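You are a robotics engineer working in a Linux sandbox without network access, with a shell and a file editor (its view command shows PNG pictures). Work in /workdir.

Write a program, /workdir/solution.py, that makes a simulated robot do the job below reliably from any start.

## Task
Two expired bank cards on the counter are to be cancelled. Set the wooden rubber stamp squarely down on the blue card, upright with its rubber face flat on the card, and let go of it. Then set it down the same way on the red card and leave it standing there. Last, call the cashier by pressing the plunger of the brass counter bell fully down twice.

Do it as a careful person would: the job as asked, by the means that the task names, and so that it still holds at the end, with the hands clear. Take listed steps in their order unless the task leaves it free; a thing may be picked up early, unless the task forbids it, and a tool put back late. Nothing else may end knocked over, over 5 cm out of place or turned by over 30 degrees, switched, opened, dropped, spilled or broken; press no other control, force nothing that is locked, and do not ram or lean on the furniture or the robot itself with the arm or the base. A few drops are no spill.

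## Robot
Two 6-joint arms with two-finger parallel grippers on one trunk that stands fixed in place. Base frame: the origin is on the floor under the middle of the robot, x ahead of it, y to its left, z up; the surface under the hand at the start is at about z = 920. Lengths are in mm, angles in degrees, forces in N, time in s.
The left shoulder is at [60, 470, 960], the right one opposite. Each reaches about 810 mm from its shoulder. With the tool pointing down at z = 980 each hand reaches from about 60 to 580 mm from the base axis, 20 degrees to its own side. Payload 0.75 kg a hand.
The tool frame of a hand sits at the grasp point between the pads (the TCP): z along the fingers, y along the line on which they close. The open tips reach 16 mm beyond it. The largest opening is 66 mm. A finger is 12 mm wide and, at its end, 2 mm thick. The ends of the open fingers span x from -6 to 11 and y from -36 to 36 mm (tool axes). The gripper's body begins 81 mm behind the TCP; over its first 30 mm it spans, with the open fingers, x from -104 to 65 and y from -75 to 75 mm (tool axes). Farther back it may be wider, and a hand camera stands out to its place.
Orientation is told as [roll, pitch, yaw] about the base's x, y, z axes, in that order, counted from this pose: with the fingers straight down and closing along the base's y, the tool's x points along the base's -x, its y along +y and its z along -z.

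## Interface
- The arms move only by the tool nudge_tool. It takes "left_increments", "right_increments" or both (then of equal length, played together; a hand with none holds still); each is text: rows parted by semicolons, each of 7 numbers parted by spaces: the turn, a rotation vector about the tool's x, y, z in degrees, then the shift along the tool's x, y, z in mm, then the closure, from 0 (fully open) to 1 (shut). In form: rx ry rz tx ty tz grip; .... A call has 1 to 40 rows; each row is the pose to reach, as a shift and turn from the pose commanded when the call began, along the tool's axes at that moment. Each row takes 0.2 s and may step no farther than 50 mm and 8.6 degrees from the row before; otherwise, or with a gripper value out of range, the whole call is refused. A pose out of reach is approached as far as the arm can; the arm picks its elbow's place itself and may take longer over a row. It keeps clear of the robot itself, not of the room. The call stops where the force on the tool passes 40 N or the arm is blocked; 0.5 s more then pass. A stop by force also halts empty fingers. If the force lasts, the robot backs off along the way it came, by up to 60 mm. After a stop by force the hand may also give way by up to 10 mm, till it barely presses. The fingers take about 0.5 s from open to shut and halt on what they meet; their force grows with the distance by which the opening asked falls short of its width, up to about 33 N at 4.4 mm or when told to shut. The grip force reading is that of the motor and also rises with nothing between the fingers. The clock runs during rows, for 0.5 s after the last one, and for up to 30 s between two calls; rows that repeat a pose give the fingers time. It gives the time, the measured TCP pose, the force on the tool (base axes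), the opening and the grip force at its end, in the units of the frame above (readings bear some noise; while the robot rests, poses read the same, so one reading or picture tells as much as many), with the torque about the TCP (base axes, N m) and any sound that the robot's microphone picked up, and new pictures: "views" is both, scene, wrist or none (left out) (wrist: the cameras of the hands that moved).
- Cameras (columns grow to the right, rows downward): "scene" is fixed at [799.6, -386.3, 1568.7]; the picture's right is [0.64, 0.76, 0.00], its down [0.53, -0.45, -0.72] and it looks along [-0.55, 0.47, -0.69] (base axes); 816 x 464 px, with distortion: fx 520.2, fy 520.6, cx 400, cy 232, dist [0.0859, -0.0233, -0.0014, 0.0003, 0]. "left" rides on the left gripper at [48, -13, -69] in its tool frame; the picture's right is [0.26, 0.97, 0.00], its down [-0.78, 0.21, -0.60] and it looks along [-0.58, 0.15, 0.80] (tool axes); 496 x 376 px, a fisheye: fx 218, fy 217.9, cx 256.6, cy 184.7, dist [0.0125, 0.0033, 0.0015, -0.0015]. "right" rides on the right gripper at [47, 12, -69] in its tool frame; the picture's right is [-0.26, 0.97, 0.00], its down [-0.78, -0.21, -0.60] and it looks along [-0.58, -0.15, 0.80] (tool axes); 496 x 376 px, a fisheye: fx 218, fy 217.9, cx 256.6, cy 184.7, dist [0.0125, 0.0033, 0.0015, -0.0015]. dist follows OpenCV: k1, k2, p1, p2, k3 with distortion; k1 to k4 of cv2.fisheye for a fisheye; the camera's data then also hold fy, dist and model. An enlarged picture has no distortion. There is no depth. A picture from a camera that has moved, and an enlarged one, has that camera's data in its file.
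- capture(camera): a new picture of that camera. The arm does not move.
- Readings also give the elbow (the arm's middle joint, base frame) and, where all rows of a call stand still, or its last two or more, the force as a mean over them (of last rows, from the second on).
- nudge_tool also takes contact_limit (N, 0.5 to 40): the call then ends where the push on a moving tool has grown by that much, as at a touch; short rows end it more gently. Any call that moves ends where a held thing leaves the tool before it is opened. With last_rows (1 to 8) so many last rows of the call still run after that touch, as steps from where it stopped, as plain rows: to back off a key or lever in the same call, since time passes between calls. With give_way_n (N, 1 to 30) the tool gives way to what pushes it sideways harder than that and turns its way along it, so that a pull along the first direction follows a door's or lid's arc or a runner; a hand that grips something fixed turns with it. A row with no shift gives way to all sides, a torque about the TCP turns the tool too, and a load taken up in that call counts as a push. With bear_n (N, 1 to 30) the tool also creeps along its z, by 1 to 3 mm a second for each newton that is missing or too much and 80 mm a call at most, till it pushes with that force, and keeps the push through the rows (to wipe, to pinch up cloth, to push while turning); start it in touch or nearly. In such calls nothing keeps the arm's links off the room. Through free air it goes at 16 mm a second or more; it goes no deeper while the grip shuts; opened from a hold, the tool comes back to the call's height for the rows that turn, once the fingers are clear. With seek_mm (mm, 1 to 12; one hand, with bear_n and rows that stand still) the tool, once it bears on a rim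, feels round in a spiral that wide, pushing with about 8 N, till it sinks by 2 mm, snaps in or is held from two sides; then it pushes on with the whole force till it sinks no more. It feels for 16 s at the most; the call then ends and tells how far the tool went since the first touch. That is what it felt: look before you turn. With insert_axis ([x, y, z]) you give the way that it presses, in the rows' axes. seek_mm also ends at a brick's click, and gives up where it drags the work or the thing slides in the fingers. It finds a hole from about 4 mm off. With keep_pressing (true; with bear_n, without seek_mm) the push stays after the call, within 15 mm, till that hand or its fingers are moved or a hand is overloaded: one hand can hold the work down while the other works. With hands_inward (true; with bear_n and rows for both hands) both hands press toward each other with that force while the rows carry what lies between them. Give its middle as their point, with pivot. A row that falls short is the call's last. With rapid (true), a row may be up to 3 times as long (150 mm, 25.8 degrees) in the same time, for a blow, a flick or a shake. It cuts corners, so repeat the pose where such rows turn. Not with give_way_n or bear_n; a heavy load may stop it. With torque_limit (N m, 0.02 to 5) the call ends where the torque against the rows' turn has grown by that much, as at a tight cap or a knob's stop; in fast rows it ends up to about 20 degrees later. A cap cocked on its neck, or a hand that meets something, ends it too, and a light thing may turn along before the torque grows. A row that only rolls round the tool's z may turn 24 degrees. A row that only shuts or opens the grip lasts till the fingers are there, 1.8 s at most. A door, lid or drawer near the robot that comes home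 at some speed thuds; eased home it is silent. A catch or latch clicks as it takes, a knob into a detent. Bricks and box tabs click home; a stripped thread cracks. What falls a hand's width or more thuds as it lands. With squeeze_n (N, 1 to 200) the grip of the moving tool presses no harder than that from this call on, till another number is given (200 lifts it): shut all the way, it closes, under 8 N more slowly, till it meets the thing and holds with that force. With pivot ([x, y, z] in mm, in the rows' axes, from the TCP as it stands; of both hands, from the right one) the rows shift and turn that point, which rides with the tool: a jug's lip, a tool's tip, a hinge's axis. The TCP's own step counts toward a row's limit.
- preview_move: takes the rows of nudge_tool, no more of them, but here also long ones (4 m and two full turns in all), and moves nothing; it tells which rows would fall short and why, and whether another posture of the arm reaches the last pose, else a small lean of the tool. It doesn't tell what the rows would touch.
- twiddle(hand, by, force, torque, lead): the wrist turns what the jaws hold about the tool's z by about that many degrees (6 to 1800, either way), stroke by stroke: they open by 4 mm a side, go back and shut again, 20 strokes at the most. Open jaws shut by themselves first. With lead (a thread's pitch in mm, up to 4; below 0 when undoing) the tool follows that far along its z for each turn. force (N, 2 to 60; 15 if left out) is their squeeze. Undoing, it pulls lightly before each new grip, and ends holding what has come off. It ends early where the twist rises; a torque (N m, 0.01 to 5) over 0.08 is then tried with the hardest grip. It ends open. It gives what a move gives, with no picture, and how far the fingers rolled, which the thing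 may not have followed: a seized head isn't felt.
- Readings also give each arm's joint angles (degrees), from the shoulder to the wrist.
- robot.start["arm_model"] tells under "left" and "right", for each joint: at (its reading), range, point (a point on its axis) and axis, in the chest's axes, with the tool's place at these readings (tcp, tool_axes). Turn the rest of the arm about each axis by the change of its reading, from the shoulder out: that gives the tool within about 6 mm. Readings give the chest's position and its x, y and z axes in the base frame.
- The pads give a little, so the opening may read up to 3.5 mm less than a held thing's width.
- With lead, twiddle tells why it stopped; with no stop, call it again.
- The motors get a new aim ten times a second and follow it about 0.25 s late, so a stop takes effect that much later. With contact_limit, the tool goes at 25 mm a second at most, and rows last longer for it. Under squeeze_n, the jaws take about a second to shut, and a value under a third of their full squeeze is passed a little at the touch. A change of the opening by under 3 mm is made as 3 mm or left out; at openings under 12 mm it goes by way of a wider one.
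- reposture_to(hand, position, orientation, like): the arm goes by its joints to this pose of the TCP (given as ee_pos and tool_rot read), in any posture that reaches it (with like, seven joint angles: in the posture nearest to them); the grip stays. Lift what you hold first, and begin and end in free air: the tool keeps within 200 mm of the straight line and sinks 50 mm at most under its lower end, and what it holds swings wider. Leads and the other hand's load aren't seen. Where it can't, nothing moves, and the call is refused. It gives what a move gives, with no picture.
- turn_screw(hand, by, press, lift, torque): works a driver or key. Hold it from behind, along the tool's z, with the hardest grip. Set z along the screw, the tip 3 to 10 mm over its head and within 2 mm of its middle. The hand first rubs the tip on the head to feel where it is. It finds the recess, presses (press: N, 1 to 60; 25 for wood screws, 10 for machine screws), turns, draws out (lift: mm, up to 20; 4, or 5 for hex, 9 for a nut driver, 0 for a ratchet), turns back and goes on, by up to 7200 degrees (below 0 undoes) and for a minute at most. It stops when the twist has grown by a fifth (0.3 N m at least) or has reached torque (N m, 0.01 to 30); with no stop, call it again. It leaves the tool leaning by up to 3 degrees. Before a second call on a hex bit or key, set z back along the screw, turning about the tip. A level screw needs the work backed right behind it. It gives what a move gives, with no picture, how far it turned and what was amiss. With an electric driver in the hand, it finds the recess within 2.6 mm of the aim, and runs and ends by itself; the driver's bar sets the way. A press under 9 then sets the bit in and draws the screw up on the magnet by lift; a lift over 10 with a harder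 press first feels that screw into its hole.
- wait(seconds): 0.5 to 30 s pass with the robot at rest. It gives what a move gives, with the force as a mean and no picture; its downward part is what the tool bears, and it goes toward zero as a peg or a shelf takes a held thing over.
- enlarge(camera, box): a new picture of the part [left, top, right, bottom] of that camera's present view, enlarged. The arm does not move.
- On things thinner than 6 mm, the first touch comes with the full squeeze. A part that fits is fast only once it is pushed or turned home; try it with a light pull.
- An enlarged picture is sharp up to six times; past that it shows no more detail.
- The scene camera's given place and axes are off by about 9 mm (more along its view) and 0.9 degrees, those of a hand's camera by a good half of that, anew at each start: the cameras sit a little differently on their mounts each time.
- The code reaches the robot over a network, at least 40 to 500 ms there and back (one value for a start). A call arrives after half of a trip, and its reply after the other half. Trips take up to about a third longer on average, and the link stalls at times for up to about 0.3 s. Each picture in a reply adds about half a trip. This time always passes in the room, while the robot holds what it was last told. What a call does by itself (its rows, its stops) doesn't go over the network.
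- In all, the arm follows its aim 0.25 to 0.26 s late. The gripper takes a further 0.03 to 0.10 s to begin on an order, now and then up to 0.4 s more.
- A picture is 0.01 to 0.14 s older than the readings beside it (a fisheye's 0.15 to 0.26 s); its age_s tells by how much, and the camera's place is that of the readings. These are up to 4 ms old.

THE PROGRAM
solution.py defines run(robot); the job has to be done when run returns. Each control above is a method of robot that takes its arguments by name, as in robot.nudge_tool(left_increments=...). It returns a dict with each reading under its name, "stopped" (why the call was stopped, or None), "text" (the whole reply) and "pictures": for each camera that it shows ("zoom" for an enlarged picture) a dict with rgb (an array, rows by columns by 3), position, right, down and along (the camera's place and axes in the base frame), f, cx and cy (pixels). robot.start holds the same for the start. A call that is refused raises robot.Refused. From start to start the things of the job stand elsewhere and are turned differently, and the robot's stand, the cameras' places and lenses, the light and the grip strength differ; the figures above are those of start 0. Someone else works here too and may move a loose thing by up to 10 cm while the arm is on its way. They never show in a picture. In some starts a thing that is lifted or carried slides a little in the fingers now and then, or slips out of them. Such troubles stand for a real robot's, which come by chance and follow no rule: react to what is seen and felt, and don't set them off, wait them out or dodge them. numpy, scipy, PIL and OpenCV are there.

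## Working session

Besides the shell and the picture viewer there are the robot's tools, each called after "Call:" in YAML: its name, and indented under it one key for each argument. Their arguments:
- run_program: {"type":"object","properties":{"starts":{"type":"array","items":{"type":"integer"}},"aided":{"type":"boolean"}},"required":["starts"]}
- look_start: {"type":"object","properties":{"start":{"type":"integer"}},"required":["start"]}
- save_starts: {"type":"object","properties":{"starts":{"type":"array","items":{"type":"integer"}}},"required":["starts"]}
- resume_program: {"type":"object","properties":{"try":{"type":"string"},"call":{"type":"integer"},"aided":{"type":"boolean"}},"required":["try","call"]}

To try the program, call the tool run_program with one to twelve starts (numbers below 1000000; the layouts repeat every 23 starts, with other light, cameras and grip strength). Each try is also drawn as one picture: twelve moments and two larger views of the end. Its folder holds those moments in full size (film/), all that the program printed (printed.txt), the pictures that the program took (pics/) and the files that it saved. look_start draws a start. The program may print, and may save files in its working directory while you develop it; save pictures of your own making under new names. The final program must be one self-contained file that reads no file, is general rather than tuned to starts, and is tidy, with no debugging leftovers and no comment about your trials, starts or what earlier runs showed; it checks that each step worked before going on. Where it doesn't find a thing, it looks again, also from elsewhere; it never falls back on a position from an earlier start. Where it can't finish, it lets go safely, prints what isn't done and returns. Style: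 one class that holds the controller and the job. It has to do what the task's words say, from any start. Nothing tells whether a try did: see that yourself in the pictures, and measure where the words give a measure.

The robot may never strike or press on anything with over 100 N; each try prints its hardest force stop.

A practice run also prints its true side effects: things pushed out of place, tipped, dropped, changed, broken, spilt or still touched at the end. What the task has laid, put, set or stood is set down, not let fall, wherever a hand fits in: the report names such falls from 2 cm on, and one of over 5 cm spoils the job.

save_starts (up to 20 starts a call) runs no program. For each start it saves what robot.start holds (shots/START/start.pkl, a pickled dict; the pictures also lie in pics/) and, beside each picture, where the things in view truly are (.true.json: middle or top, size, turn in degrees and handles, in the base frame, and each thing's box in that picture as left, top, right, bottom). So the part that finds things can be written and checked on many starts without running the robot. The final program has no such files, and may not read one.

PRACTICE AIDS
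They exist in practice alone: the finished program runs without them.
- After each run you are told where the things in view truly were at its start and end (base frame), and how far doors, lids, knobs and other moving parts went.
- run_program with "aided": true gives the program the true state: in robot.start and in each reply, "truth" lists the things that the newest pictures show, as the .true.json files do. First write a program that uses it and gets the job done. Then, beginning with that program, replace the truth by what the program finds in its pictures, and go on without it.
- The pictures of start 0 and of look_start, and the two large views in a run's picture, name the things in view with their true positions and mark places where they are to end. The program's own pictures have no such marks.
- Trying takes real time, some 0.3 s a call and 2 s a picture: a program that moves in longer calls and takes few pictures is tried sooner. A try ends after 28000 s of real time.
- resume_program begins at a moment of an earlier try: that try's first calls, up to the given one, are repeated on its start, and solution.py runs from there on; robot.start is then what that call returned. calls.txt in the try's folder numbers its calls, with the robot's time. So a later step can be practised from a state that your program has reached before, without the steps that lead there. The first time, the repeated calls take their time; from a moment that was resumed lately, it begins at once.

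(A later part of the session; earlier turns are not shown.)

Call:
run_program:
  starts: [1,2,3,6,9,10,12,15,19,21]
  aided: true

```text
start 1: the program ran to its end; ended at 87 s after 62 calls; force stops 0; side effects: none; picture: runs/005_start1/film.png
truly, at the start (base frame, mm): rubber stamp middle [334.0, 31.0, 959.0], turned -95.0 degrees; bank card middle [475.0, 39.0, 920.0], turned -59.0 degrees; bank card middle [370.0, -104.0, 920.0], turned 35.0 degrees; bell plunger middle [426.0, 170.0, 978.0], slid to -0.0 (shut 0.0, open 7.0); counter bell middle [426.0, 170.0, 944.0], turned 90.0 degrees; fifty banknote middle [400.0, 320.0, 921.0], its own corners [[433.0, 255.0, 920.0], [433.0, 385.0, 920.0], [367.0, 385.0, 920.0], [367.0, 255.0, 921.0]], 100% lying open
truly, at the end (base frame, mm): rubber stamp middle [360.0, -103.0, 960.0], turned -143.0 degrees; bank card middle [475.0, 39.0, 920.0], turned -59.0 degrees; bank card middle [370.0, -104.0, 920.0], turned 35.0 degrees; bell plunger middle [426.0, 170.0, 978.0], slid to -0.0 (shut 0.0, open 7.0); counter bell middle [426.0, 170.0, 944.0], turned 90.0 degrees; fifty banknote middle [400.0, 320.0, 921.0], its own corners [[433.0, 255.0, 920.0], [433.0, 385.0, 920.0], [367.0, 385.0, 920.0], [367.0, 255.0, 921.0]], 100% lying open; delivery note middle [630.0, 370.0, 920.0], its own corners [[707.0, 323.0, 920.0], [700.0, 428.0, 920.0], [553.0, 417.0, 920.0], [560.0, 312.0, 920.0]], 100% lying open; mint tea box middle [806.0, 200.0, 985.0], turned 98.0 degrees; hibiscus bag middle [786.0, 340.0, 975.0], turned 81.0 degrees; cash drawer middle [775.0, -85.0, 950.0], slid to 1.0 (shut 0.0, open 170.0)
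truly, parts that move: bell plunger slides from 0 (shut) to 7 (open) mm: -0 at the start, -0 to -0 on the way, -0 at the end; cash drawer slides from 0 (shut) to 170 (open) mm: 1 at the start, 1 to 1 on the way, 1 at the end
1.] -59 0  
PLAN red (np.float64(10.83479971403695), 'right', 110, 40, 180)
hover right 49.9 [ 437.8   -6.3 1056.9] err [-3.   1.7  0.4 -0.1  0.3  0.3] lag [-1.3  4.4  1.5 -0.5  8.3  1. ] F [-10.8, -13.4, -3.7] gap 56.0 stamp [478.  38. 921.] -59 0  
pre right 52.1 [ 462.3   16.5 1021.3] err [ 2.5  1.   0.8  0.1 -0.5  0. ] lag [ 0.7  1.8 -0.7 -0.7  0.9 -0. ] F [1.4, 1.3, 3.8] gap 56.0 stamp [478.  38. 921.] -59 0  
pre right 53.2 [ 459.8   14.2 1015.3] err [-0.8 -2.3 -3.6 -0.4  0.6 -0.3] lag [-0.  -0.  -1.   1.1  0.5 -1.1] F [2.0, 1.5, 4.4] gap 56.0 stamp [478.  38. 921.] -59 0  
at right 55.5 [477.9  41.6 985.4] err [-1.3  2.1  1.7  0.1  0.1  0.3] lag [ 0.1  3.  -2.3 -0.   7.7 -1.1] F [-13.9, -17.5, -2.8] gap 56.0 stamp [478.  38. 921.] -59 0  
shut 29.6 26.9 stamp [478.  40. 922.] -59 0 None
lift right 59.8 [ 476.5   43.2 1020.5] err [-2.3  0.5 -6.3 -0.8  0.8 -0.1] lag [-0.  -0.3  2.5 -0.  -4.6 -1.9] F [-15.5, -18.0, -7.8] gap 29.6 stamp [473.  40. 955.] -59 1  
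carry right 65.1 [ 372.5 -103.1 1020.3] err [-0.2  1.5 -4.5 -0.2 -0.2  0.2] lag [-0.6  1.4  8.6  4.2  8.1 -2.5] F [-0.6, -4.8, -3.0] gap 29.6 stamp [ 359. -102.  937.] -143 9  
low right 66.9 [ 374.5 -104.4 1008.3] err [ 1.8  0.2  3.5  0.4 -0.2  0.1] lag [-0.4  7.   7.7  1.6  2.1  4.5] F [0.5, 1.3, 4.7] gap 29.6 stamp [ 361. -103.  925.] -144 9  
down right 69.0 [ 371.  -102.2 1005.3] err [-1.7  2.4 14.5  1.4 -1.8 -0.1] lag [-4.8 17.3  8.9  0.   6.3 -7.2] F [0.4, 7.2, 18.4] gap 29.6 stamp [ 360. -101.  922.] -144 2  
down right 71.0 [ 371.4 -103.5 1003.4] err [-1.3  1.1 15.6  1.1 -1.4  0.6] lag [ 6.1 20.9  5.8  9.5  4.5  0.2] F [-1.0, 16.4, 34.8] gap 29.8 stamp [ 360. -103.  921.] -143 0  
open 55.9 0.1 stamp [ 360. -103.  921.] -143 0 None
away right 76.1 [ 322.7  -71.6 1046.6] err [-1.6  0.5  2.   0.2 -0.3 -0.3] lag [-0.8  4.7  0.6  0.5 -1.1  5.6] F [-6.3, -22.2, -6.6] gap 55.9 stamp [ 360. -103.  921.] -143 0  
RESULT [ -10.    1.    1.   -0.   -0. -178.]
home right 80.9 [ 215.8 -351.4 1110.1] err [ 0.8 -1.4  0.1  0.2 -0.2  0.2] lag [-4.5  2.4  2.7  0.2  0.8 -6.1] F [5.7, 6.8, 7.9] gap 55.9 stamp [ 360. -103.  921.] -143 0  
BELL 0.1111111111111111 5
hover left 84.3 [ 423.4  172.4 1080.4] err [-1.5  1.5 -0.5  0.5  0.1 -0. ] lag [ 0.4  6.9  8.3 -1.6  1.   2.1] F [-16.0, 14.4, -10.7] gap 0.0 stamp [ 360. -103.  921.] -143 0  
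pre left 86.5 [ 426.6  167.5 1023. ] err [ 1.7 -3.4 -2.9  0.5  0.4 -0. ] lag [ 0.  16.9 17.3  2.7 10.1  0. ] F [11.8, -8.6, 6.8] gap 0.0 stamp [ 360. -103.  921.] -143 0

start 2: the program ran to its end; ended at 101 s after 67 calls; force stops 0; side effects: none; picture: runs/005_start2/film.png
truly, at the start (base frame, mm): rubber stamp middle [379.0, 105.0, 959.0], turned 137.0 degrees; bank card middle [357.0, -11.0, 920.0], turned 80.0 degrees; bank card middle [366.0, -228.0, 920.0], turned -53.0 degrees; bell plunger middle [512.0, 120.0, 978.0], slid to -0.0 (shut 0.0, open 7.0); fifty banknote middle [400.0, 270.0, 921.0], its own corners [[433.0, 205.0, 920.0], [433.0, 335.0, 920.0], [367.0, 335.0, 920.0], [367.0, 205.0, 921.0]], 100% lying open; counter bell middle [512.0, 120.0, 944.0], turned 90.0 degrees
truly, at the end (base frame, mm): rubber stamp middle [360.0, -219.0, 960.0], turned 127.0 degrees; bank card middle [356.0, -11.0, 920.0], turned 80.0 degrees; bank card middle [366.0, -227.0, 920.0], turned -53.0 degrees; bell plunger middle [512.0, 120.0, 978.0], slid to -0.0 (shut 0.0, open 7.0); counter bell middle [512.0, 120.0, 944.0], turned 90.0 degrees; fifty banknote middle [400.0, 270.0, 921.0], its own corners [[433.0, 205.0, 920.0], [433.0, 335.0, 920.0], [367.0, 335.0, 920.0], [367.0, 205.0, 921.0]], 100% lying open; delivery note middle [630.0, 320.0, 920.0], its own corners [[707.0, 273.0, 920.0], [700.0, 378.0, 920.0], [553.0, 367.0, 920.0], [560.0, 262.0, 920.0]], 100% lying open; mint tea box middle [892.0, 150.0, 985.0], turned 98.0 degrees; till cash key middle [816.0, -125.0, 1047.0], slid to -0.0 (shut 0.0, open 4.0); hibiscus bag middle [872.0, 290.0, 975.0], turned 81.0 degrees
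truly, parts that move: bell plunger slides from 0 (shut) to 7 (open) mm: -0 at the start, -0 to -0 on the way, -0 at the end; cash drawer slides from 0 (shut) to 170 (open) mm: 1 at the start, 1 to 1 on the way, 1 at the end; till cash key slides from 0 (shut) to 4 (open) mm: -0 at the start, -0 to -0 on the way, -0 at the end
.7  1.9  0.  -0.  -0.   1.2] F [-8.5, -13.3, -4.1] gap 56.0 stamp [355. -14. 921.] 80 0  
at right 62.7 [356.1 -14.7 984.9] err [ 0.2 -1.2  1.7 -0.1  0.   0.2] lag [0.4 6.6 4.9 2.3 6.2 5.3] F [3.0, 7.1, 5.8] gap 56.0 stamp [355. -14. 921.] 80 0  
shut 28.3 27.8 stamp [360. -22. 921.] 79 0 None
lift right 67.3 [ 356.5  -14.  1024. ] err [-0.1  1.   0.3 -0.2  0.3  0.4] lag [-0.   8.2 -2.6 -1.6 -2.  -3.9] F [-6.9, -13.2, -9.8] gap 28.3 stamp [360. -20. 961.] 80 1  
carry right 73.2 [ 358.9 -224.6 1016.7] err [ 0.4  1.2 -6.   0.   1.1 -0.1] lag [-0.2 13.7  3.1 -4.9  3.8 -0.2] F [12.8, 8.7, -1.1] gap 28.3 stamp [ 359. -222.  959.] 127 5  
low right 75.5 [ 359.9 -226.1 1004.9] err [ 1.4 -0.3  2.2  0.2 -0.3  0.3] lag [ 3.6  0.   6.7  3.1  3.8 -4. ] F [15.2, 7.7, 3.7] gap 28.3 stamp [ 361. -223.  947.] 128 5  
down right 78.0 [ 357.  -226.9  991.9] err [-1.5 -1.1  3.2  0.1 -0.5  0.1] lag [ 0.7 12.4  1.3  3.4  2.9  1.6] F [5.5, 2.0, 6.5] gap 28.3 stamp [ 358. -224.  934.] 127 5  
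down right 79.5 [ 357.9 -224.7  988.5] err [-0.6  1.1  2.8  0.4 -0.4 -0. ] lag [ 0.   9.1  0.  -0.3  1.   2. ] F [1.3, 0.7, 7.2] gap 28.3 stamp [ 359. -222.  931.] 127 5  
down right 80.8 [ 358.1 -225.5  980.8] err [-0.4  0.3 -1.9 -0.1  0.1 -0.1] lag [2.4 3.4 2.3 0.  0.7 2.8] F [0.5, -0.7, 6.2] gap 28.3 stamp [ 359. -223.  923.] 127 5  
down right 82.0 [ 358.3 -225.7  980.6] err [-0.2  0.1  0.9 -0.1  0.   0.1] lag [-0.  -0.   6.   0.   5.6  2.5] F [-0.2, 1.3, 6.4] gap 28.3 stamp [ 359. -223.  923.] 127 5  
down right 83.3 [ 360.  -224.5  980.6] err [ 1.5  1.3  3.9  0.4 -0.3 -0.1] lag [-0.   5.9  9.8  0.3  5.4  2.6] F [0.6, 1.5, 11.5] gap 28.3 stamp [ 361. -222.  923.] 127 5  
open 56.3 0.1 stamp [ 360. -219.  921.] 127 0 None
away right 88.9 [ 352.  -259.  1060.2] err [-0.3 -2.4 -6.  -0.6  1.1 -0.3] lag [-1.9  9.8  8.6  1.4  0.   1.5] F [0.5, 1.0, -10.8] gap 56.3 stamp [ 360. -219.  921.] 127 0  
RESULT [  -6.    8.    1.   -0.   -0. -180.]
home right 92.8 [ 214.  -348.4 1112. ] err [-1.   1.6  2.   0.6 -1.   0.1] lag [-7.2 -1.2  3.5 -1.6  8.6 -5.6] F [9.4, 5.4, 8.0] gap 56.3 stamp [ 360. -219.  921.] 127 0  
BELL 2.9022356963458966 25
hover left 97.3 [ 507.1  119.4 1078.7] err [ 0.4 -4.7 -0.8  0.2  0.1 -0.3] lag [ -2.5  -5.9 -12.4   0.3  10.9   2.4] F [-16.4, 13.3, -7.4] gap 0.0 stamp [ 360. -219.  921.] 127 0  
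pre left 100.2 [ 506.5  125.9 1012. ] err [ -0.2   1.8 -12.5   0.9   1.2  -0. ] lag [-0.2 13.4 -1.7  0.6  3.5 -0. ] F [20.9, -15.4, 5.2] gap 0.0 stamp [ 360. -219.  921.] 127 0

start 3: the program ran to its end; ended at 100 s after 67 calls; force stops 0; side effects: none; picture: runs/005_start3/film.png
truly, at the start (base frame, mm): rubber stamp middle [332.0, 40.0, 959.0], turned -109.0 degrees; bank card middle [429.0, -13.0, 920.0], turned 73.0 degrees; bank card middle [500.0, -130.0, 920.0], turned -98.0 degrees; bell plunger middle [453.0, 120.0, 978.0], slid to -0.0 (shut 0.0, open 7.0); counter bell middle [453.0, 120.0, 944.0], turned 90.0 degrees; fifty banknote middle [400.0, 270.0, 921.0], its own corners [[433.0, 205.0, 920.0], [433.0, 335.0, 920.0], [367.0, 335.0, 920.0], [367.0, 205.0, 921.0]], 100% lying open
truly, at the end (base frame, mm): rubber stamp middle [499.0, -128.0, 960.0], turned -98.0 degrees; bank card middle [429.0, -12.0, 920.0], turned 74.0 degrees; bank card middle [500.0, -130.0, 920.0], turned -98.0 degrees; bell plunger middle [453.0, 120.0, 978.0], slid to -0.0 (shut 0.0, open 7.0); counter bell middle [453.0, 120.0, 944.0], turned 90.0 degrees; fifty banknote middle [400.0, 270.0, 921.0], its own corners [[433.0, 205.0, 920.0], [433.0, 335.0, 920.0], [367.0, 335.0, 920.0], [367.0, 205.0, 921.0]], 100% lying open; delivery note middle [630.0, 320.0, 920.0], its own corners [[707.0, 273.0, 920.0], [700.0, 378.0, 920.0], [552.0, 367.0, 920.0], [560.0, 263.0, 920.0]], 100% lying open; mint tea box middle [833.0, 150.0, 985.0], turned 98.0 degrees; hibiscus bag middle [813.0, 290.0, 975.0], turned 81.0 degrees; cash drawer middle [775.0, -135.0, 950.0], slid to 1.0 (shut 0.0, open 170.0); till cash key middle [816.0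, -125.0, 1047.0], slid to -0.0 (shut 0.0, open 4.0)
truly, parts that move: bell plunger slides from 0 (shut) to 7 (open) mm: -0 at the start, -0 to -0 on the way, -0 at the end; cash drawer slides from 0 (shut) to 170 (open) mm: 1 at the start, 1 to 1 on the way, 1 at the end; till cash key slides from 0 (shut) to 4 (open) mm: -0 at the start, -0 to -0 on the way, -0 at the end
[1.9 6.7 3.  2.7 1.7 5.1] F [8.4, 10.5, 5.1] gap 55.8 stamp [433.  -6. 921.] -107 0  
at right 62.6 [434.   -5.1 986.5] err [-0.1 -0.1  3.1  0.1 -0.2 -0.2] lag [ 2.1  7.   2.6 -1.   5.2 -0.9] F [-11.6, -15.2, -2.7] gap 55.8 stamp [433.  -6. 921.] -107 0  
shut 28.9 28.5 stamp [439. -11. 922.] -106 1 None
lift right 67.3 [ 434.1   -6.3 1018.3] err [-2.2 -2.3 -8.9 -1.1  1.2  0.2] lag [-0.   8.5  9.8 -3.1 -3.2 -2.3] F [-3.6, -3.9, -7.9] gap 28.9 stamp [436. -13. 953.] -106 1  
carry right 71.5 [ 497.7 -120.4 1019.6] err [ 1.3  3.  -5.6  0.5  0.1 -0.5] lag [ 2.8 10.3  0.8 -0.8 -8.5  7.3] F [16.4, 13.8, 1.1] gap 28.9 stamp [ 500. -125.  956.] -99 2  
low right 73.7 [ 495.4 -124.9 1005.6] err [-1.  -1.5  0.4  0.1  0.3  0.2] lag [-0.5  0.   1.8 -2.8  5.1 -2.6] F [16.6, 11.6, 2.8] gap 28.9 stamp [ 497. -130.  942.] -98 2  
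down right 75.9 [ 495.8 -124.3  998. ] err [-0.6 -0.9  6.8  0.2 -0.4  0.5] lag [ 2.7 11.   6.5 -0.   8.1  0. ] F [5.9, 3.8, 4.6] gap 28.9 stamp [ 498. -129.  934.] -98 3  
down right 77.6 [ 496.3 -122.9  994.8] err [-0.1  0.5  6.6  0.2 -0.8 -0. ] lag [-0.4 11.1  4.9 -3.1  1.4 -1.2] F [2.5, 1.3, 5.5] gap 28.9 stamp [ 499. -128.  931.] -98 3  
down right 79.3 [ 496.9 -123.5  985.7] err [ 0.5 -0.1  0.5  0.3 -0.1  0.1] lag [-0.2  5.3  3.3 -3.4  0.8 -3. ] F [2.7, 2.4, 7.7] gap 28.9 stamp [ 499. -129.  922.] -98 3  
down right 80.6 [ 496.8 -122.3  984.9] err [ 0.4  1.1  2.7  0.1 -0.5 -0.1] lag [-0.5  6.5  5.4 -2.8  0.6 -2.3] F [-1.6, -0.8, 4.8] gap 28.9 stamp [ 499. -128.  922.] -99 2  
down right 82.0 [ 497.  -122.6  984.6] err [ 0.6  0.8  5.4  0.6 -0.2  0. ] lag [ 0.6  7.8  8.  -2.6  4.7  0. ] F [2.0, 2.3, 10.5] gap 28.9 stamp [ 499. -128.  921.] -98 1  
open 55.8 0.1 stamp [ 499. -128.  921.] -98 0 None
away right 88.1 [ 465.4 -161.1 1050.7] err [-1.   0.9 -7.4 -0.7  1.  -0.1] lag [ 3.5 12.2  4.2 -0.9 -1.5 -3. ] F [1.5, 2.5, -8.1] gap 55.8 stamp [ 499. -128.  921.] -98 0  
RESULT [-1.  2.  1.  0.  0.  0.]
home right 92.6 [ 213.  -352.5 1111.3] err [-2.  -2.5  1.3  0.9 -1.2  0.3] lag [  5.1 -10.4  -3.4   3.   10.4   8.2] F [7.8, 6.2, 6.9] gap 55.8 stamp [ 499. -128.  921.] -98 0  
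BELL 1.1051943078896576 15
hover left 96.7 [ 450.9  119.7 1078.5] err [ 1.  -3.1 -2.   0.3 -0.  -0.2] lag [-1.5 -3.6 -5.9 -1.5  6.7  1.8] F [-17.1, 17.0, -11.2] gap 0.0 stamp [ 499. -128.  921.] -98 0  
pre left 99.4 [ 448.3  122.6 1015.9] err [-1.6 -0.2 -9.6  0.6  1.2 -0.3] lag [ 1.4 12.2 -0.3 -2.1  4.2 -0. ] F [16.9, -16.3, 6.1] gap 0.0 stamp [ 499. -128.  921.] -98 0

start 6: the program ran to its end; ended at 113 s after 67 calls; force stops 0; side effects: none; picture: runs/005_start6/film.png
truly, at the start (base frame, mm): rubber stamp middle [369.0, -23.0, 959.0], turned -126.0 degrees; bank card middle [477.0, -47.0, 920.0], turned 21.0 degrees; bank card middle [410.0, -118.0, 920.0], turned 177.0 degrees; bell plunger middle [525.0, 74.0, 978.0], slid to -0.0 (shut 0.0, open 7.0); fifty banknote middle [400.0, 220.0, 921.0], its own corners [[433.0, 155.0, 920.0], [433.0, 285.0, 920.0], [367.0, 285.0, 920.0], [367.0, 155.0, 921.0]], 100% lying open; counter bell middle [525.0, 74.0, 944.0], turned 90.0 degrees
truly, at the end (base frame, mm): rubber stamp middle [410.0, -117.0, 960.0], turned 177.0 degrees; bank card middle [476.0, -46.0, 920.0], turned 21.0 degrees; bank card middle [410.0, -118.0, 920.0], turned 177.0 degrees; bell plunger middle [525.0, 74.0, 978.0], slid to -0.0 (shut 0.0, open 7.0); counter bell middle [525.0, 74.0, 944.0], turned 90.0 degrees; fifty banknote middle [400.0, 220.0, 921.0], its own corners [[433.0, 155.0, 920.0], [433.0, 285.0, 920.0], [367.0, 285.0, 920.0], [367.0, 155.0, 921.0]], 100% lying open; delivery note middle [630.0, 270.0, 920.0], its own corners [[707.0, 223.0, 920.0], [700.0, 328.0, 920.0], [553.0, 317.0, 920.0], [560.0, 212.0, 920.0]], 100% lying open; cash drawer middle [775.0, -185.0, 950.0],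 slid to 1.0 (shut 0.0, open 170.0); mint tea box middle [906.0, 100.0, 985.0], turned 98.0 degrees; till cash key middle [816.0, -175.0, 1047.0], slid to -0.0 (shut 0.0, open 4.0); hibiscus bag middle [886.0, 240.0, 975.0], turned 81.0 degrees
truly, parts that move: bell plunger slides from 0 (shut) to 7 (open) mm: -0 at the start, -0 to -0 on the way, -0 at the end; price scale 7 key slides from 0 (shut) to 4 (open) mm: -0 at the start, -0 to -0 on the way, -0 at the end; cash drawer slides from 0 (shut) to 170 (open) mm: 1 at the start, 1 to 1 on the way, 1 at the end; till cash key slides from 0 (shut) to 4 (open) mm: -0 at the start, -0 to -0 on the way, -0 at the end
.   0.   4.5 -0. ] F [-11.9, -13.0, -3.7] gap 55.9 stamp [476. -47. 921.] -159 0  
at right 71.2 [477.7 -45.8 983.5] err [ 0.8  0.   0.1  0.2 -0.3  0. ] lag [ 1.9  5.5  6.1  0.  -1.3  3.3] F [-12.1, -12.9, -1.7] gap 55.9 stamp [476. -47. 921.] -159 0  
shut 27.3 32.7 stamp [473. -44. 921.] -159 0 None
lift right 76.5 [ 477.1  -45.2 1014.9] err [-1.2 -0.6 -8.3 -1.   1.   0.2] lag [ 0.  12.3  3.1  2.4 -4.9  3.3] F [-3.2, -2.8, -7.0] gap 28.3 stamp [473. -44. 951.] -160 6  
carry right 80.3 [ 414.8 -120.4 1019. ] err [ 0.2  0.3 -3.2 -0.  -0.1 -0.3] lag [ 0.2  6.6  0.1 -3.1 -2.4 -5. ] F [13.0, 13.5, 2.4] gap 28.3 stamp [ 411. -117.  956.] 176 8  
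low right 83.4 [ 414.4 -121.  1008.2] err [-0.2 -0.3  6.   0.4 -0.5 -0.4] lag [ 0.  10.5  6.  -2.   5.6 -4.5] F [3.6, 3.4, 5.4] gap 28.3 stamp [ 411. -117.  945.] 176 8  
down right 86.6 [ 412.4 -120.4  991.2] err [-2.2  0.3  3.   0.5 -0.4  0.6] lag [-0.  12.2 -2.2  2.9 -3.5  5.2] F [0.7, 2.1, 6.1] gap 28.3 stamp [ 409. -116.  928.] 177 8  
down right 88.3 [ 414.4 -120.5  987.8] err [-0.2  0.2  2.6 -0.1  0.2 -0.1] lag [ 1.7  5.2 -1.1  3.5 -4.6  3.1] F [-9.5, -10.4, -3.0] gap 28.3 stamp [ 411. -117.  925.] 177 7  
down right 89.8 [ 417.3 -119.4  986.9] err [ 2.7  1.3  4.7  0.6 -0.7 -0.1] lag [-0.   6.2  8.3 -1.8 -0.1 -0.7] F [3.9, 5.0, 11.9] gap 28.3 stamp [ 413. -115.  924.] 177 5  
down right 91.5 [ 417.2 -120.   984.5] err [ 2.6  0.7  5.3  1.  -0.7  0. ] lag [ 0.   9.2  4.7  1.  -4.7  0. ] F [1.6, 1.2, 10.4] gap 28.3 stamp [ 411. -116.  922.] 177 2  
down right 93.2 [ 416.2 -120.9  983.8] err [ 1.6 -0.2  7.6  0.5 -0.8 -0.1] lag [ 1.9 11.1  7.4 -2.1  1.8 -0.4] F [2.5, 3.0, 15.3] gap 28.3 stamp [ 410. -118.  921.] 177 1  
open 56.3 0.0 stamp [ 410. -117.  921.] 177 0 None
away right 99.6 [ 370.4 -143.4 1042.1] err [-0.3  1.2 -4.4 -0.5  0.1  0.3] lag [-0.4  9.2  6.4  3.4  5.5  1.2] F [1.4, 0.3, -8.6] gap 56.3 stamp [ 410. -117.  921.] 177 0  
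RESULT [0. 1. 1. 0. 0. 0.]
home right 104.4 [ 213.6 -352.8 1111.7] err [-1.4 -2.8  1.7  1.2 -0.4  0.1] lag [-13.1  -6.5   0.1  -8.7   6.1 -12. ] F [5.1, 7.3, 6.1] gap 56.3 stamp [ 410. -117.  921.] 177 0  
BELL 4.942768515170703 30
hover left 109.3 [ 521.8   80.1 1076.6] err [ 2.9  0.9 -2.3  0.2  0.5  0.3] lag [ 4.3 -4.8 -9.7  2.9 12.3  2.5] F [-14.4, 13.0, -5.8] gap 0.0 stamp [ 410. -117.  921.] 177 0  
pre left 112.7 [ 518.6   77.9 1008.2] err [ -0.3  -1.3 -15.7   1.4   1.3  -0.1] lag [-0.6 20.7  7.3 -1.5  9.2  0. ] F [21.2, -17.7, 5.3] gap 0.0 stamp [ 410. -117.  921.] 177 0

start 9: the program ran to its end; ended at 102 s after 65 calls; force stops 0; side effects: none; picture: runs/005_start9/film.png
truly, at the start (base frame, mm): rubber stamp middle [388.0, 146.0, 959.0], turned -165.0 degrees; bank card middle [453.0, -63.0, 920.0], turned 35.0 degrees; bank card middle [326.0, -141.0, 920.0], turned -77.0 degrees; bell plunger middle [507.0, 170.0, 978.0], slid to -0.0 (shut 0.0, open 7.0); counter bell middle [507.0, 170.0, 944.0], turned 90.0 degrees; fifty banknote middle [400.0, 320.0, 921.0], its own corners [[433.0, 255.0, 920.0], [433.0, 385.0, 920.0], [367.0, 385.0, 920.0], [367.0, 255.0, 921.0]], 100% lying open
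truly, at the end (base frame, mm): rubber stamp middle [320.0, -139.0, 960.0], turned -76.0 degrees; bank card middle [453.0, -63.0, 920.0], turned 35.0 degrees; bank card middle [325.0, -141.0, 920.0], turned -77.0 degrees; bell plunger middle [507.0, 170.0, 978.0], slid to -0.0 (shut 0.0, open 7.0); counter bell middle [507.0, 170.0, 944.0], turned 90.0 degrees; fifty banknote middle [400.0, 320.0, 921.0], its own corners [[433.0, 255.0, 920.0], [433.0, 385.0, 920.0], [367.0, 385.0, 920.0], [367.0, 255.0, 921.0]], 100% lying open; delivery note middle [630.0, 370.0, 920.0], its own corners [[707.0, 323.0, 920.0], [700.0, 428.0, 920.0], [553.0, 417.0, 920.0], [560.0, 312.0, 920.0]], 100% lying open; mint tea box middle [887.0, 200.0, 985.0], turned 98.0 degrees; hibiscus bag middle [867.0, 340.0, 975.0], turned 81.0 degrees
truly, parts that move: bell plunger slides from 0 (shut) to 7 (open) mm: -0 at the start, -0 to -0 on the way, -0 at the end; cash drawer slides from 0 (shut) to 170 (open) mm: 1 at the start, 1 to 1 on the way, 1 at the end
[ 0.9  2.5  0.  -1.4  2.6  1.2] F [3.0, 1.7, 6.4] gap 55.9 stamp [450. -66. 921.] -146 0  
at right 63.0 [450.2 -63.9 982.7] err [-0.7  1.5 -0.5 -0.1  0.2 -0.2] lag [ 3.2  1.6  9.1  2.2  6.9 -0. ] F [-1.7, -1.7, 5.2] gap 55.9 stamp [450. -66. 921.] -146 0  
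shut 28.3 22.9 stamp [452. -69. 921.] -146 0 None
lift right 68.0 [ 450.3  -64.1 1024. ] err [ 0.1 -0.4  1.8  0.   0.3 -0.1] lag [-0.   5.9 -1.5 -0.8 -3.1  1.6] F [-10.8, -11.9, -8.8] gap 28.3 stamp [452. -69. 963.] -145 0  
carry right 73.0 [ 321.5 -141.9 1011.5] err [ 1.1 -1.1 -9.7 -0.9  0.7  0.1] lag [-0.2 14.4 -0.6  2.5  5.7 -1.7] F [11.5, 12.2, 0.4] gap 28.3 stamp [ 322. -142.  955.] -77 4  
low right 75.2 [ 321.1 -140.4 1000.6] err [ 0.7  0.4 -0.6  0.3 -0.   0.1] lag [ 2.8  5.3  3.  -1.6 -0.1 -2.2] F [13.2, 12.3, 1.5] gap 28.3 stamp [ 322. -140.  944.] -77 5  
down right 77.6 [ 319.3 -140.4  989.8] err [-1.1  0.4  2.6  0.2 -0.5 -0. ] lag [-1.2 10.1  2.1  0.   0.   4.1] F [5.6, 3.8, 4.3] gap 28.3 stamp [ 320. -140.  933.] -77 5  
down right 79.1 [ 320.9 -141.3  989.9] err [ 0.5 -0.5  5.7  0.5 -0.5 -0.3] lag [ 0.3 12.   5.1  1.4  3.6  4. ] F [-0.8, 0.5, 5.1] gap 28.3 stamp [ 322. -141.  933.] -77 5  
down right 80.7 [ 321.7 -140.8  982. ] err [ 1.3 -0.   0.8  0.1 -0.2 -0.4] lag [-0.   5.4  4.7  0.   1.2  4.1] F [-2.9, -3.9, 1.7] gap 28.3 stamp [ 322. -141.  925.] -77 5  
down right 82.1 [ 320.9 -140.8  979.7] err [ 0.5 -0.   1.5  0.1 -0.1 -0.1] lag [0.  5.9 5.5 1.4 3.8 2.7] F [3.8, 2.8, 9.7] gap 28.3 stamp [ 322. -141.  923.] -77 4  
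down right 83.5 [ 320.  -140.2  979.4] err [-0.4  0.7  4.2  0.7 -0.2  0.3] lag [ 0.   9.5  4.9 -2.8  3.6 -3. ] F [-1.5, -1.0, 8.1] gap 28.3 stamp [ 321. -140.  923.] -76 4  
open 56.4 0.0 stamp [ 320. -139.  921.] -76 0 None
away right 89.3 [ 329.7 -172.2 1056.7] err [ 1.8 -0.1 -5.9 -0.8  0.6  0.1] lag [ 0.6 13.6  3.4 -0.6  1.3  2.6] F [0.9, 1.7, -7.5] gap 56.4 stamp [ 320. -139.  921.] -76 0  
RESULT [-5.  2.  1.  0.  0.  1.]
home right 94.6 [ 213.2 -352.2 1112. ] err [-1.8 -2.2  2.   0.5 -0.4 -0.3] lag [-2.2 -3.5  2.9  3.3  2.1  2.3] F [8.6, 4.1, 8.0] gap 56.4 stamp [ 320. -139.  921.] -76 0  
BELL 1.5670894558791444 15
hover left 98.8 [ 503.5  169.  1078. ] err [-0.1 -3.3 -2.5  0.4  0.3 -0.4] lag [ 5.1 -4.3 -7.1 -0.4 10.1  1.1] F [-18.4, 12.3, -7.6] gap 0.0 stamp [ 320. -139.  921.] -76 0  
pre left 101.8 [ 503.2  170.7 1013.9] err [ -0.4  -1.6 -11.6   1.    1.3  -0.2] lag [ 3.4 18.5  6.9  2.5  8.   0. ] F [20.8, -14.8, 5.4] gap 0.0 stamp [ 320. -139.  921.] -76 0

start 10: the program ran to its end; ended at 84 s after 66 calls; force stops 0; side effects: none; picture: runs/005_start10/film.png
truly, at the start (base frame, mm): rubber stamp middle [348.0, -5.0, 959.0], turned 4.0 degrees; bank card middle [344.0, -91.0, 920.0], turned 30.0 degrees; bank card middle [375.0, -206.0, 920.0], turned 50.0 degrees; bell plunger middle [508.0, 20.0, 978.0], slid to -0.0 (shut 0.0, open 7.0); fifty banknote middle [400.0, 170.0, 921.0], its own corners [[433.0, 105.0, 920.0], [433.0, 235.0, 920.0], [367.0, 235.0, 920.0], [367.0, 105.0, 921.0]], 100% lying open; counter bell middle [508.0, 20.0, 944.0], turned 90.0 degrees; delivery note middle [630.0, 220.0, 920.0], its own corners [[707.0, 173.0, 920.0], [700.0, 278.0, 920.0], [553.0, 267.0, 920.0], [560.0, 162.0,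 920.0]], 100% lying open
truly, at the end (base frame, mm): rubber stamp middle [377.0, -203.0, 960.0], turned 49.0 degrees; bank card middle [344.0, -90.0, 920.0], turned 29.0 degrees; bank card middle [376.0, -206.0, 920.0], turned 50.0 degrees; bell plunger middle [508.0, 20.0, 978.0], slid to -0.0 (shut 0.0, open 7.0); counter bell middle [508.0, 20.0, 944.0], turned 90.0 degrees; fifty banknote middle [400.0, 170.0, 921.0], its own corners [[433.0, 105.0, 920.0], [433.0, 235.0, 920.0], [367.0, 235.0, 920.0], [367.0, 105.0, 921.0]], 100% lying open; delivery note middle [630.0, 220.0, 920.0], its own corners [[707.0, 173.0, 920.0], [700.0, 278.0, 920.0], [553.0, 267.0, 920.0], [560.0, 162.0, 920.0]], 100% lying open; mint tea box middle [888.0, 50.0, 985.0], turned 98.0 degrees; hibiscus bag middle [868.0, 190.0, 975.0], turned 81.0 degrees
truly, parts that move: bell plunger slides from 0 (shut) to 7 (open) mm: -0 at the start, -0 to -0 on the way, -0 at the end; cash drawer slides from 0 (shut) to 170 (open) mm: 1 at the start, 1 to 1 on the way, 1 at the end
1.8 -0.1  0.2 -0.1] lag [-0.5  3.7  9.6 -0.   9.1  0. ] F [0.2, 1.6, 6.5] gap 55.9 stamp [346. -88. 921.] 28 0  
pre right 50.8 [ 337.1  -94.7 1025.6] err [-0.1  0.2 -1.9 -0.  -0.1  0.1] lag [ 0.7 -0.   0.2 -0.  -1.6  1.2] F [-0.9, -1.7, 3.1] gap 55.9 stamp [346. -88. 921.] 28 0  
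at right 53.2 [345.9 -86.6 985.5] err [-0.7  0.9  2.4  0.2 -0.4  0.3] lag [3.5 7.3 4.5 0.  2.3 0. ] F [1.7, 3.0, 6.8] gap 55.9 stamp [346. -88. 921.] 28 0  
shut 29.2 31.9 stamp [346. -88. 921.] 28 0 None
lift right 57.5 [ 347.3  -87.4 1016. ] err [ 1.6 -0.2 -6.6 -0.9  0.4 -0. ] lag [-0.  14.   2.1  3.3  0.2  0.8] F [-0.1, 0.3, -9.6] gap 29.2 stamp [347. -88. 954.] 28 1  
carry right 61.0 [ 375.7 -205.8 1022.7] err [ 1.3 -0.4  1.1  0.5  0.4  0.4] lag [-4.3  5.9  7.2 -7.6  0.6 -8.9] F [11.3, 9.4, 0.6] gap 29.2 stamp [ 377. -203.  962.] 50 3  
low right 63.0 [ 372.7 -204.9 1005.3] err [-1.7  0.5  3.7  0.2 -0.2 -0.1] lag [-0.9 10.1  4.3  0.7  4.9 -2.3] F [4.5, 2.1, 5.4] gap 29.2 stamp [ 374. -203.  945.] 49 3  
down right 65.1 [ 374.9 -206.3  990.5] err [ 0.5 -0.9  2.9  0.3 -0.6 -0.1] lag [ 0.6 10.6  1.6  2.7 -0.9  1.8] F [0.6, 0.7, 6.1] gap 29.2 stamp [ 377. -204.  930.] 49 3  
down right 66.4 [ 374.4 -206.5  983.1] err [-0.  -1.1 -1.5  0.   0.2 -0. ] lag [ 0.   4.4  1.9 -0.5  2.2  0. ] F [-4.2, -2.9, -0.7] gap 29.2 stamp [ 376. -204.  922.] 49 2  
down right 67.3 [ 374.4 -206.1  983. ] err [-0.  -0.7  1.4 -0.1  0.  -0. ] lag [ 2.1 -0.   5.9  1.   6.7  1.9] F [-3.0, -3.9, 4.6] gap 29.2 stamp [ 376. -204.  922.] 49 2  
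down right 68.5 [ 375.3 -203.7  982. ] err [ 0.9  1.7  3.4  0.3 -0.5 -0.1] lag [-0.   6.8  7.6  0.   2.3 -0. ] F [1.5, 1.1, 11.8] gap 29.2 stamp [ 377. -203.  921.] 49 2  
open 56.2 0.1 stamp [ 377. -203.  921.] 49 0 None
away right 73.9 [ 363.4 -224.7 1065.4] err [ 1.   0.9 -4.5 -0.5  0.8 -0.1] lag [ 1.1 13.2  1.8  2.4 -0.2  0.9] F [0.8, 1.7, -9.0] gap 56.2 stamp [ 377. -203.  921.] 49 0  
RESULT [ 1.  3.  1.  0.  0. -1.]
home right 76.9 [ 210.9 -351.7 1111.1] err [-4.1 -1.7  1.1  0.6 -0.8 -0.3] lag [-4.6 -9.3 -2.5 -0.8  5.5 -6.9] F [8.3, 3.6, 6.5] gap 56.2 stamp [ 377. -203.  921.] 49 0  
BELL 6.572755090104435 35
hover left 81.7 [ 500.9   23.9 1077.6] err [-0.6 -2.6 -0.5  0.4 -0.  -0.2] lag [ -1.7  -3.5 -10.5  -1.8  12.4   1.5] F [-19.2, 20.5, -11.6] gap 0.0 stamp [ 377. -203.  921.] 49 0  
pre left 83.9 [ 503.3   25.6 1006.3] err [  1.8  -0.9 -16.8   1.    1.6  -0.1] lag [-0.7 23.3 10.6 -4.4  8.9 -0. ] F [20.1, -20.0, 4.7] gap 0.0 stamp [ 377. -203.  921.] 49 0

start 12: the program ran to its end; ended at 87 s after 61 calls; force stops 0; side effects: none; picture: runs/005_start12/film.png
truly, at the start (base frame, mm): rubber stamp middle [352.0, 59.0, 959.0], turned -120.0 degrees; bank card middle [475.0, -74.0, 920.0], turned 133.0 degrees; bank card middle [415.0, -283.0, 920.0], turned -50.0 degrees; bell plunger middle [443.0, 70.0, 978.0], slid to -0.0 (shut 0.0, open 7.0); counter bell middle [443.0, 70.0, 944.0], turned 90.0 degrees; fifty banknote middle [400.0, 220.0, 921.0], its own corners [[433.0, 155.0, 920.0], [433.0, 285.0, 920.0], [367.0, 285.0, 920.0], [367.0, 155.0, 921.0]], 100% lying open
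truly, at the end (base frame, mm): rubber stamp middle [417.0, -283.0, 960.0], turned 129.0 degrees; bank card middle [476.0, -74.0, 920.0], turned 133.0 degrees; bank card middle [415.0, -283.0, 920.0], turned -50.0 degrees; bell plunger middle [443.0, 70.0, 978.0], slid to -0.0 (shut 0.0, open 7.0); counter bell middle [443.0, 70.0, 944.0], turned 90.0 degrees; fifty banknote middle [400.0, 220.0, 921.0], its own corners [[433.0, 155.0, 920.0], [433.0, 285.0, 920.0], [367.0, 285.0, 920.0], [367.0, 155.0, 921.0]], 100% lying open; delivery note middle [630.0, 270.0, 920.0], its own corners [[707.0, 223.0, 920.0], [700.0, 328.0, 920.0], [552.0, 317.0, 920.0], [560.0, 213.0, 920.0]], 100% lying open; mint tea box middle [823.0, 100.0, 985.0], turned 98.0 degrees; hibiscus bag middle [803.0, 240.0, 975.0], turned 81.0 degrees
truly, parts that move: bell plunger slides from 0 (shut) to 7 (open) mm: -0 at the start, -0 to -0 on the way, -0 at the end
[ 2.3 -2.9 -5.7  3.  11.   2.4] F [-12.5, -14.8, -6.4] gap 55.6 stamp [470. -74. 921.] 134 0  
pre right 51.4 [ 454.8  -85.1 1026. ] err [ 0.6 -0.5 -0.8 -0.3  0.1 -0.1] lag [ 1.2  3.   6.1 -0.   5.5  1.3] F [3.6, 4.2, 6.9] gap 55.6 stamp [470. -74. 921.] 134 0  
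pre right 52.5 [ 454.7  -84.7 1021.2] err [-0.2 -0.5 -3.8 -0.2 -0.   0. ] lag [-0.  -0.  -2.7  3.4 -2.5  0. ] F [5.9, 6.4, 7.2] gap 55.6 stamp [470. -74. 921.] 134 0  
at right 54.8 [469.8 -72.3 987.4] err [-1.3  1.   4.1  0.2  0.   0.1] lag [ 2.5  7.1  0.4 -0.3  7.8  0. ] F [-12.4, -13.4, -2.4] gap 55.6 stamp [470. -74. 921.] 134 0  
shut 29.7 33.2 stamp [469. -71. 921.] 133 0 None
lift right 59.1 [ 470.8  -72.3 1020. ] err [-0.6 -0.9 -7.7 -0.7  0.7 -0.1] lag [-0.   9.8  7.9  1.5  1.5  2.3] F [-7.5, -6.7, -9.4] gap 29.7 stamp [468. -72. 953.] 134 1  
carry right 64.9 [ 418.7 -283.1 1026.8] err [ 1.3  0.4  0.1  0.3 -0.1  0.2] lag [-0.6  6.4  5.5 -2.9  1.1 -3.6] F [13.6, 7.5, 3.0] gap 29.7 stamp [ 418. -281.  962.] 130 1  
low right 67.0 [ 416.3 -285.2 1011.7] err [-1.1 -1.7  5.   0.4 -0.5 -0.1] lag [ 3.9 13.3  3.   4.2  4.5  4.5] F [3.0, -0.7, 6.0] gap 29.7 stamp [ 416. -284.  946.] 130 2  
down right 69.4 [ 417.1 -281.8  993.8] err [-0.3  1.7  1.1  0.2 -0.1  0. ] lag [-0.9  5.4  5.1  1.7  2.5 -0. ] F [2.3, -1.1, 7.0] gap 29.7 stamp [ 417. -281.  928.] 130 1  
down right 70.6 [ 417.2 -283.5  987.6] err [-0.2  0.  -2.1 -0.1  0.1 -0.1] lag [ 1.9  3.3  1.9 -0.   0.2  3.5] F [-3.2, -1.0, 1.4] gap 29.7 stamp [ 417. -283.  922.] 130 1  
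down right 71.7 [ 417.3 -283.7  987.2] err [-0.1 -0.2  0.5 -0.1  0.  -0. ] lag [-0.  -0.   5.3  0.   5.2  3.5] F [1.1, 1.8, 5.8] gap 29.7 stamp [ 417. -283.  921.] 130 1  
open 55.6 0.0 stamp [ 417. -283.  921.] 129 0 None
away right 77.0 [ 384.2 -307.1 1068.4] err [ 1.5 -1.5 -4.5 -0.3  0.5 -0.5] lag [-0.9  9.8  6.6 -0.3  4.5 -1.3] F [0.6, 1.7, -9.2] gap 55.6 stamp [ 417. -283.  921.] 129 0  
RESULT [  2.   0.   1.   0.   0. 179.]
home right 80.0 [ 212.8 -350.  1113.8] err [-2.2  0.   3.8  0.4 -0.9  0.3] lag [-6.1 -3.2  6.1 -1.9  2.9 -2.5] F [8.5, 4.4, 7.9] gap 55.6 stamp [ 417. -283.  921.] 129 0  
BELL 2.0435831435669014 20
hover left 84.2 [ 439.7   72.9 1077.7] err [ 0.5 -1.1 -2.3  0.5  0.2 -0.1] lag [ 0.3 -2.  -3.5 -0.4  9.   1.5] F [-9.0, 10.4, -4.6] gap 0.0 stamp [ 417. -283.  921.] 129 0  
pre left 86.5 [ 438.6   72.4 1012.8] err [ -0.6  -1.6 -12.2   0.7   0.7  -0.3] lag [-0.  14.  -2.2  0.8 -2.6 -0. ] F [18.2, -17.9, 6.8] gap 0.0 stamp [ 417. -283.  921.] 129 0

start 15: the program ran to its end; ended at 117 s after 66 calls; force stops 0; side effects: none; picture: runs/005_start15/film.png
truly, at the start (base frame, mm): rubber stamp middle [318.0, 5.0, 959.0], turned 110.0 degrees; bank card middle [349.0, -130.0, 920.0], turned 176.0 degrees; bank card middle [430.0, -266.0, 920.0], turned 105.0 degrees; bell plunger middle [420.0, 70.0, 978.0], slid to -0.0 (shut 0.0, open 7.0); counter bell middle [420.0, 70.0, 944.0], turned 90.0 degrees; fifty banknote middle [400.0, 220.0, 921.0], its own corners [[433.0, 155.0, 920.0], [433.0, 285.0, 920.0], [367.0, 285.0, 920.0], [367.0, 155.0, 921.0]], 100% lying open
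truly, at the end (base frame, mm): rubber stamp middle [429.0, -273.0, 960.0], turned 104.0 degrees; bank card middle [349.0, -130.0, 920.0], turned 176.0 degrees; bank card middle [430.0, -267.0, 920.0], turned 105.0 degrees; bell plunger middle [420.0, 70.0, 978.0], slid to -0.0 (shut 0.0, open 7.0); counter bell middle [420.0, 70.0, 944.0], turned 90.0 degrees; fifty banknote middle [400.0, 220.0, 921.0], its own corners [[433.0, 155.0, 920.0], [433.0, 285.0, 920.0], [367.0, 285.0, 920.0], [367.0, 155.0, 921.0]], 100% lying open; delivery note middle [630.0, 270.0, 920.0], its own corners [[707.0, 223.0, 920.0], [700.0, 328.0, 920.0], [553.0, 317.0, 920.0], [560.0, 212.0, 920.0]], 100% lying open; mint tea box middle [800.0, 100.0, 985.0], turned 98.0 degrees; hibiscus bag middle [780.0, 240.0, 975.0], turned 81.0 degrees
truly, parts that move: bell plunger slides from 0 (shut) to 7 (open) mm: -0 at the start, -0 to -0 on the way, -0 at the end
0.2  1.9  8.2 -0. ] F [2.0, 0.9, 7.0] gap 56.0 stamp [ 345. -123.  921.] 175 0  
pre right 71.2 [ 340.5 -133.3 1025.5] err [-1.6  0.5 -2.  -0.2  0.1  0.2] lag [-1.  -0.   0.9  0.   1.2 -0. ] F [2.5, 0.8, 7.2] gap 56.0 stamp [ 345. -123.  921.] 175 0  
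at right 74.0 [ 344.7 -121.2  982.4] err [-0.5  1.  -0.7  0.1 -0.1 -0. ] lag [-0.4  4.5  3.1  2.3 -0.   3.6] F [3.0, 1.5, 7.1] gap 56.0 stamp [ 345. -123.  921.] 175 0  
shut 29.5 33.3 stamp [ 343. -123.  921.] 175 0 None
lift right 79.5 [ 344.3 -119.4 1015.2] err [ 0.3  1.3 -6.5 -1.   0.9  0.2] lag [ 0.  17.  -1.9  1.  -4.3  1.3] F [-0.7, -1.1, -9.5] gap 29.5 stamp [ 343. -122.  955.] 176 1  
carry right 85.1 [ 431.2 -268.4 1019.7] err [-1.3 -2.2 -1.   0.5  0.1 -0.1] lag [-2.8  9.6 12.   7.2  7.8  5.6] F [-7.2, -4.4, -6.3] gap 29.5 stamp [ 428. -270.  954.] 105 4  
low right 88.3 [ 432.6 -266.2 1007.1] err [ 0.1 -0.   6.4  0.9 -0.7 -0.2] lag [ 3.4 13.5  4.1  5.8  0.3  2.7] F [1.7, 0.1, 6.7] gap 29.3 stamp [ 430. -268.  942.] 105 3  
down right 91.5 [ 433.  -264.9  987.4] err [ 0.5  1.3  0.7 -0.2 -0.1  0.1] lag [-0.7  3.2  7.4 -0.9  4.8  0.6] F [0.5, 1.9, 7.2] gap 29.3 stamp [ 430. -268.  922.] 105 4  
down right 93.0 [ 434.  -264.5  987. ] err [ 1.5  1.7  3.3  0.3 -0.3 -0. ] lag [ 1.7 -0.  10.2  0.2  5.   0. ] F [4.4, 4.6, 11.2] gap 29.3 stamp [ 431. -267.  922.] 105 4  
down right 94.7 [ 433.5 -264.7  986.7] err [ 1.   1.5  6.   0.7 -0.8 -0. ] lag [-0.  11.1  6.2  3.3  0.2  0. ] F [8.0, 5.8, 21.5] gap 29.3 stamp [ 431. -267.  922.] 105 3  
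down right 96.5 [ 433.1 -264.8  986.8] err [ 0.6  1.4  9.1  1.  -1.3 -0.1] lag [-0.  16.3  4.6  2.3 -1.4 -0. ] F [3.6, 4.4, 24.1] gap 29.3 stamp [ 431. -267.  921.] 105 3  
open 56.3 0.2 stamp [ 429. -273.  921.] 104 0 None
away right 103.4 [ 408.4 -268.8 1054.2] err [ 1.7  2.7 -6.3 -0.7  1.3  0.1] lag [ 0.2 20.3 -4.4 -0.2 -5.2  1.2] F [1.3, 0.1, -10.3] gap 56.3 stamp [ 429. -273.  921.] 104 0  
RESULT [-1. -6.  1.  0.  0. -1.]
home right 107.8 [ 213.3 -351.8 1111.6] err [-1.7 -1.8  1.6  0.5 -0.9 -0.3] lag [-0.  -5.6  0.4  3.9  6.2  5.8] F [8.5, 5.4, 6.9] gap 56.3 stamp [ 429. -273.  921.] 104 0  
BELL 1.560074623907948 15
hover left 112.3 [ 419.2   71.1 1078.9] err [ 2.  -2.  -1.6  0.2 -0.1 -0.2] lag [ 1.1 -3.6 -7.   0.2  6.7 -0.8] F [-12.5, 14.7, -8.6] gap 0.0 stamp [ 429. -273.  921.] 104 0  
pre left 115.9 [ 416.9   72.3 1013.5] err [ -0.3  -0.8 -12.    1.    1.    0.1] lag [-0.  16.2  2.2  0.9  3.5  0.2] F [16.8, -18.6, 6.3] gap 0.0 stamp [ 429. -273.  921.] 104 0

start 19: the program ran to its end; ended at 95 s after 67 calls; force stops 2, the hardest at 48 N; side effects: none; picture: runs/005_start19/film.png
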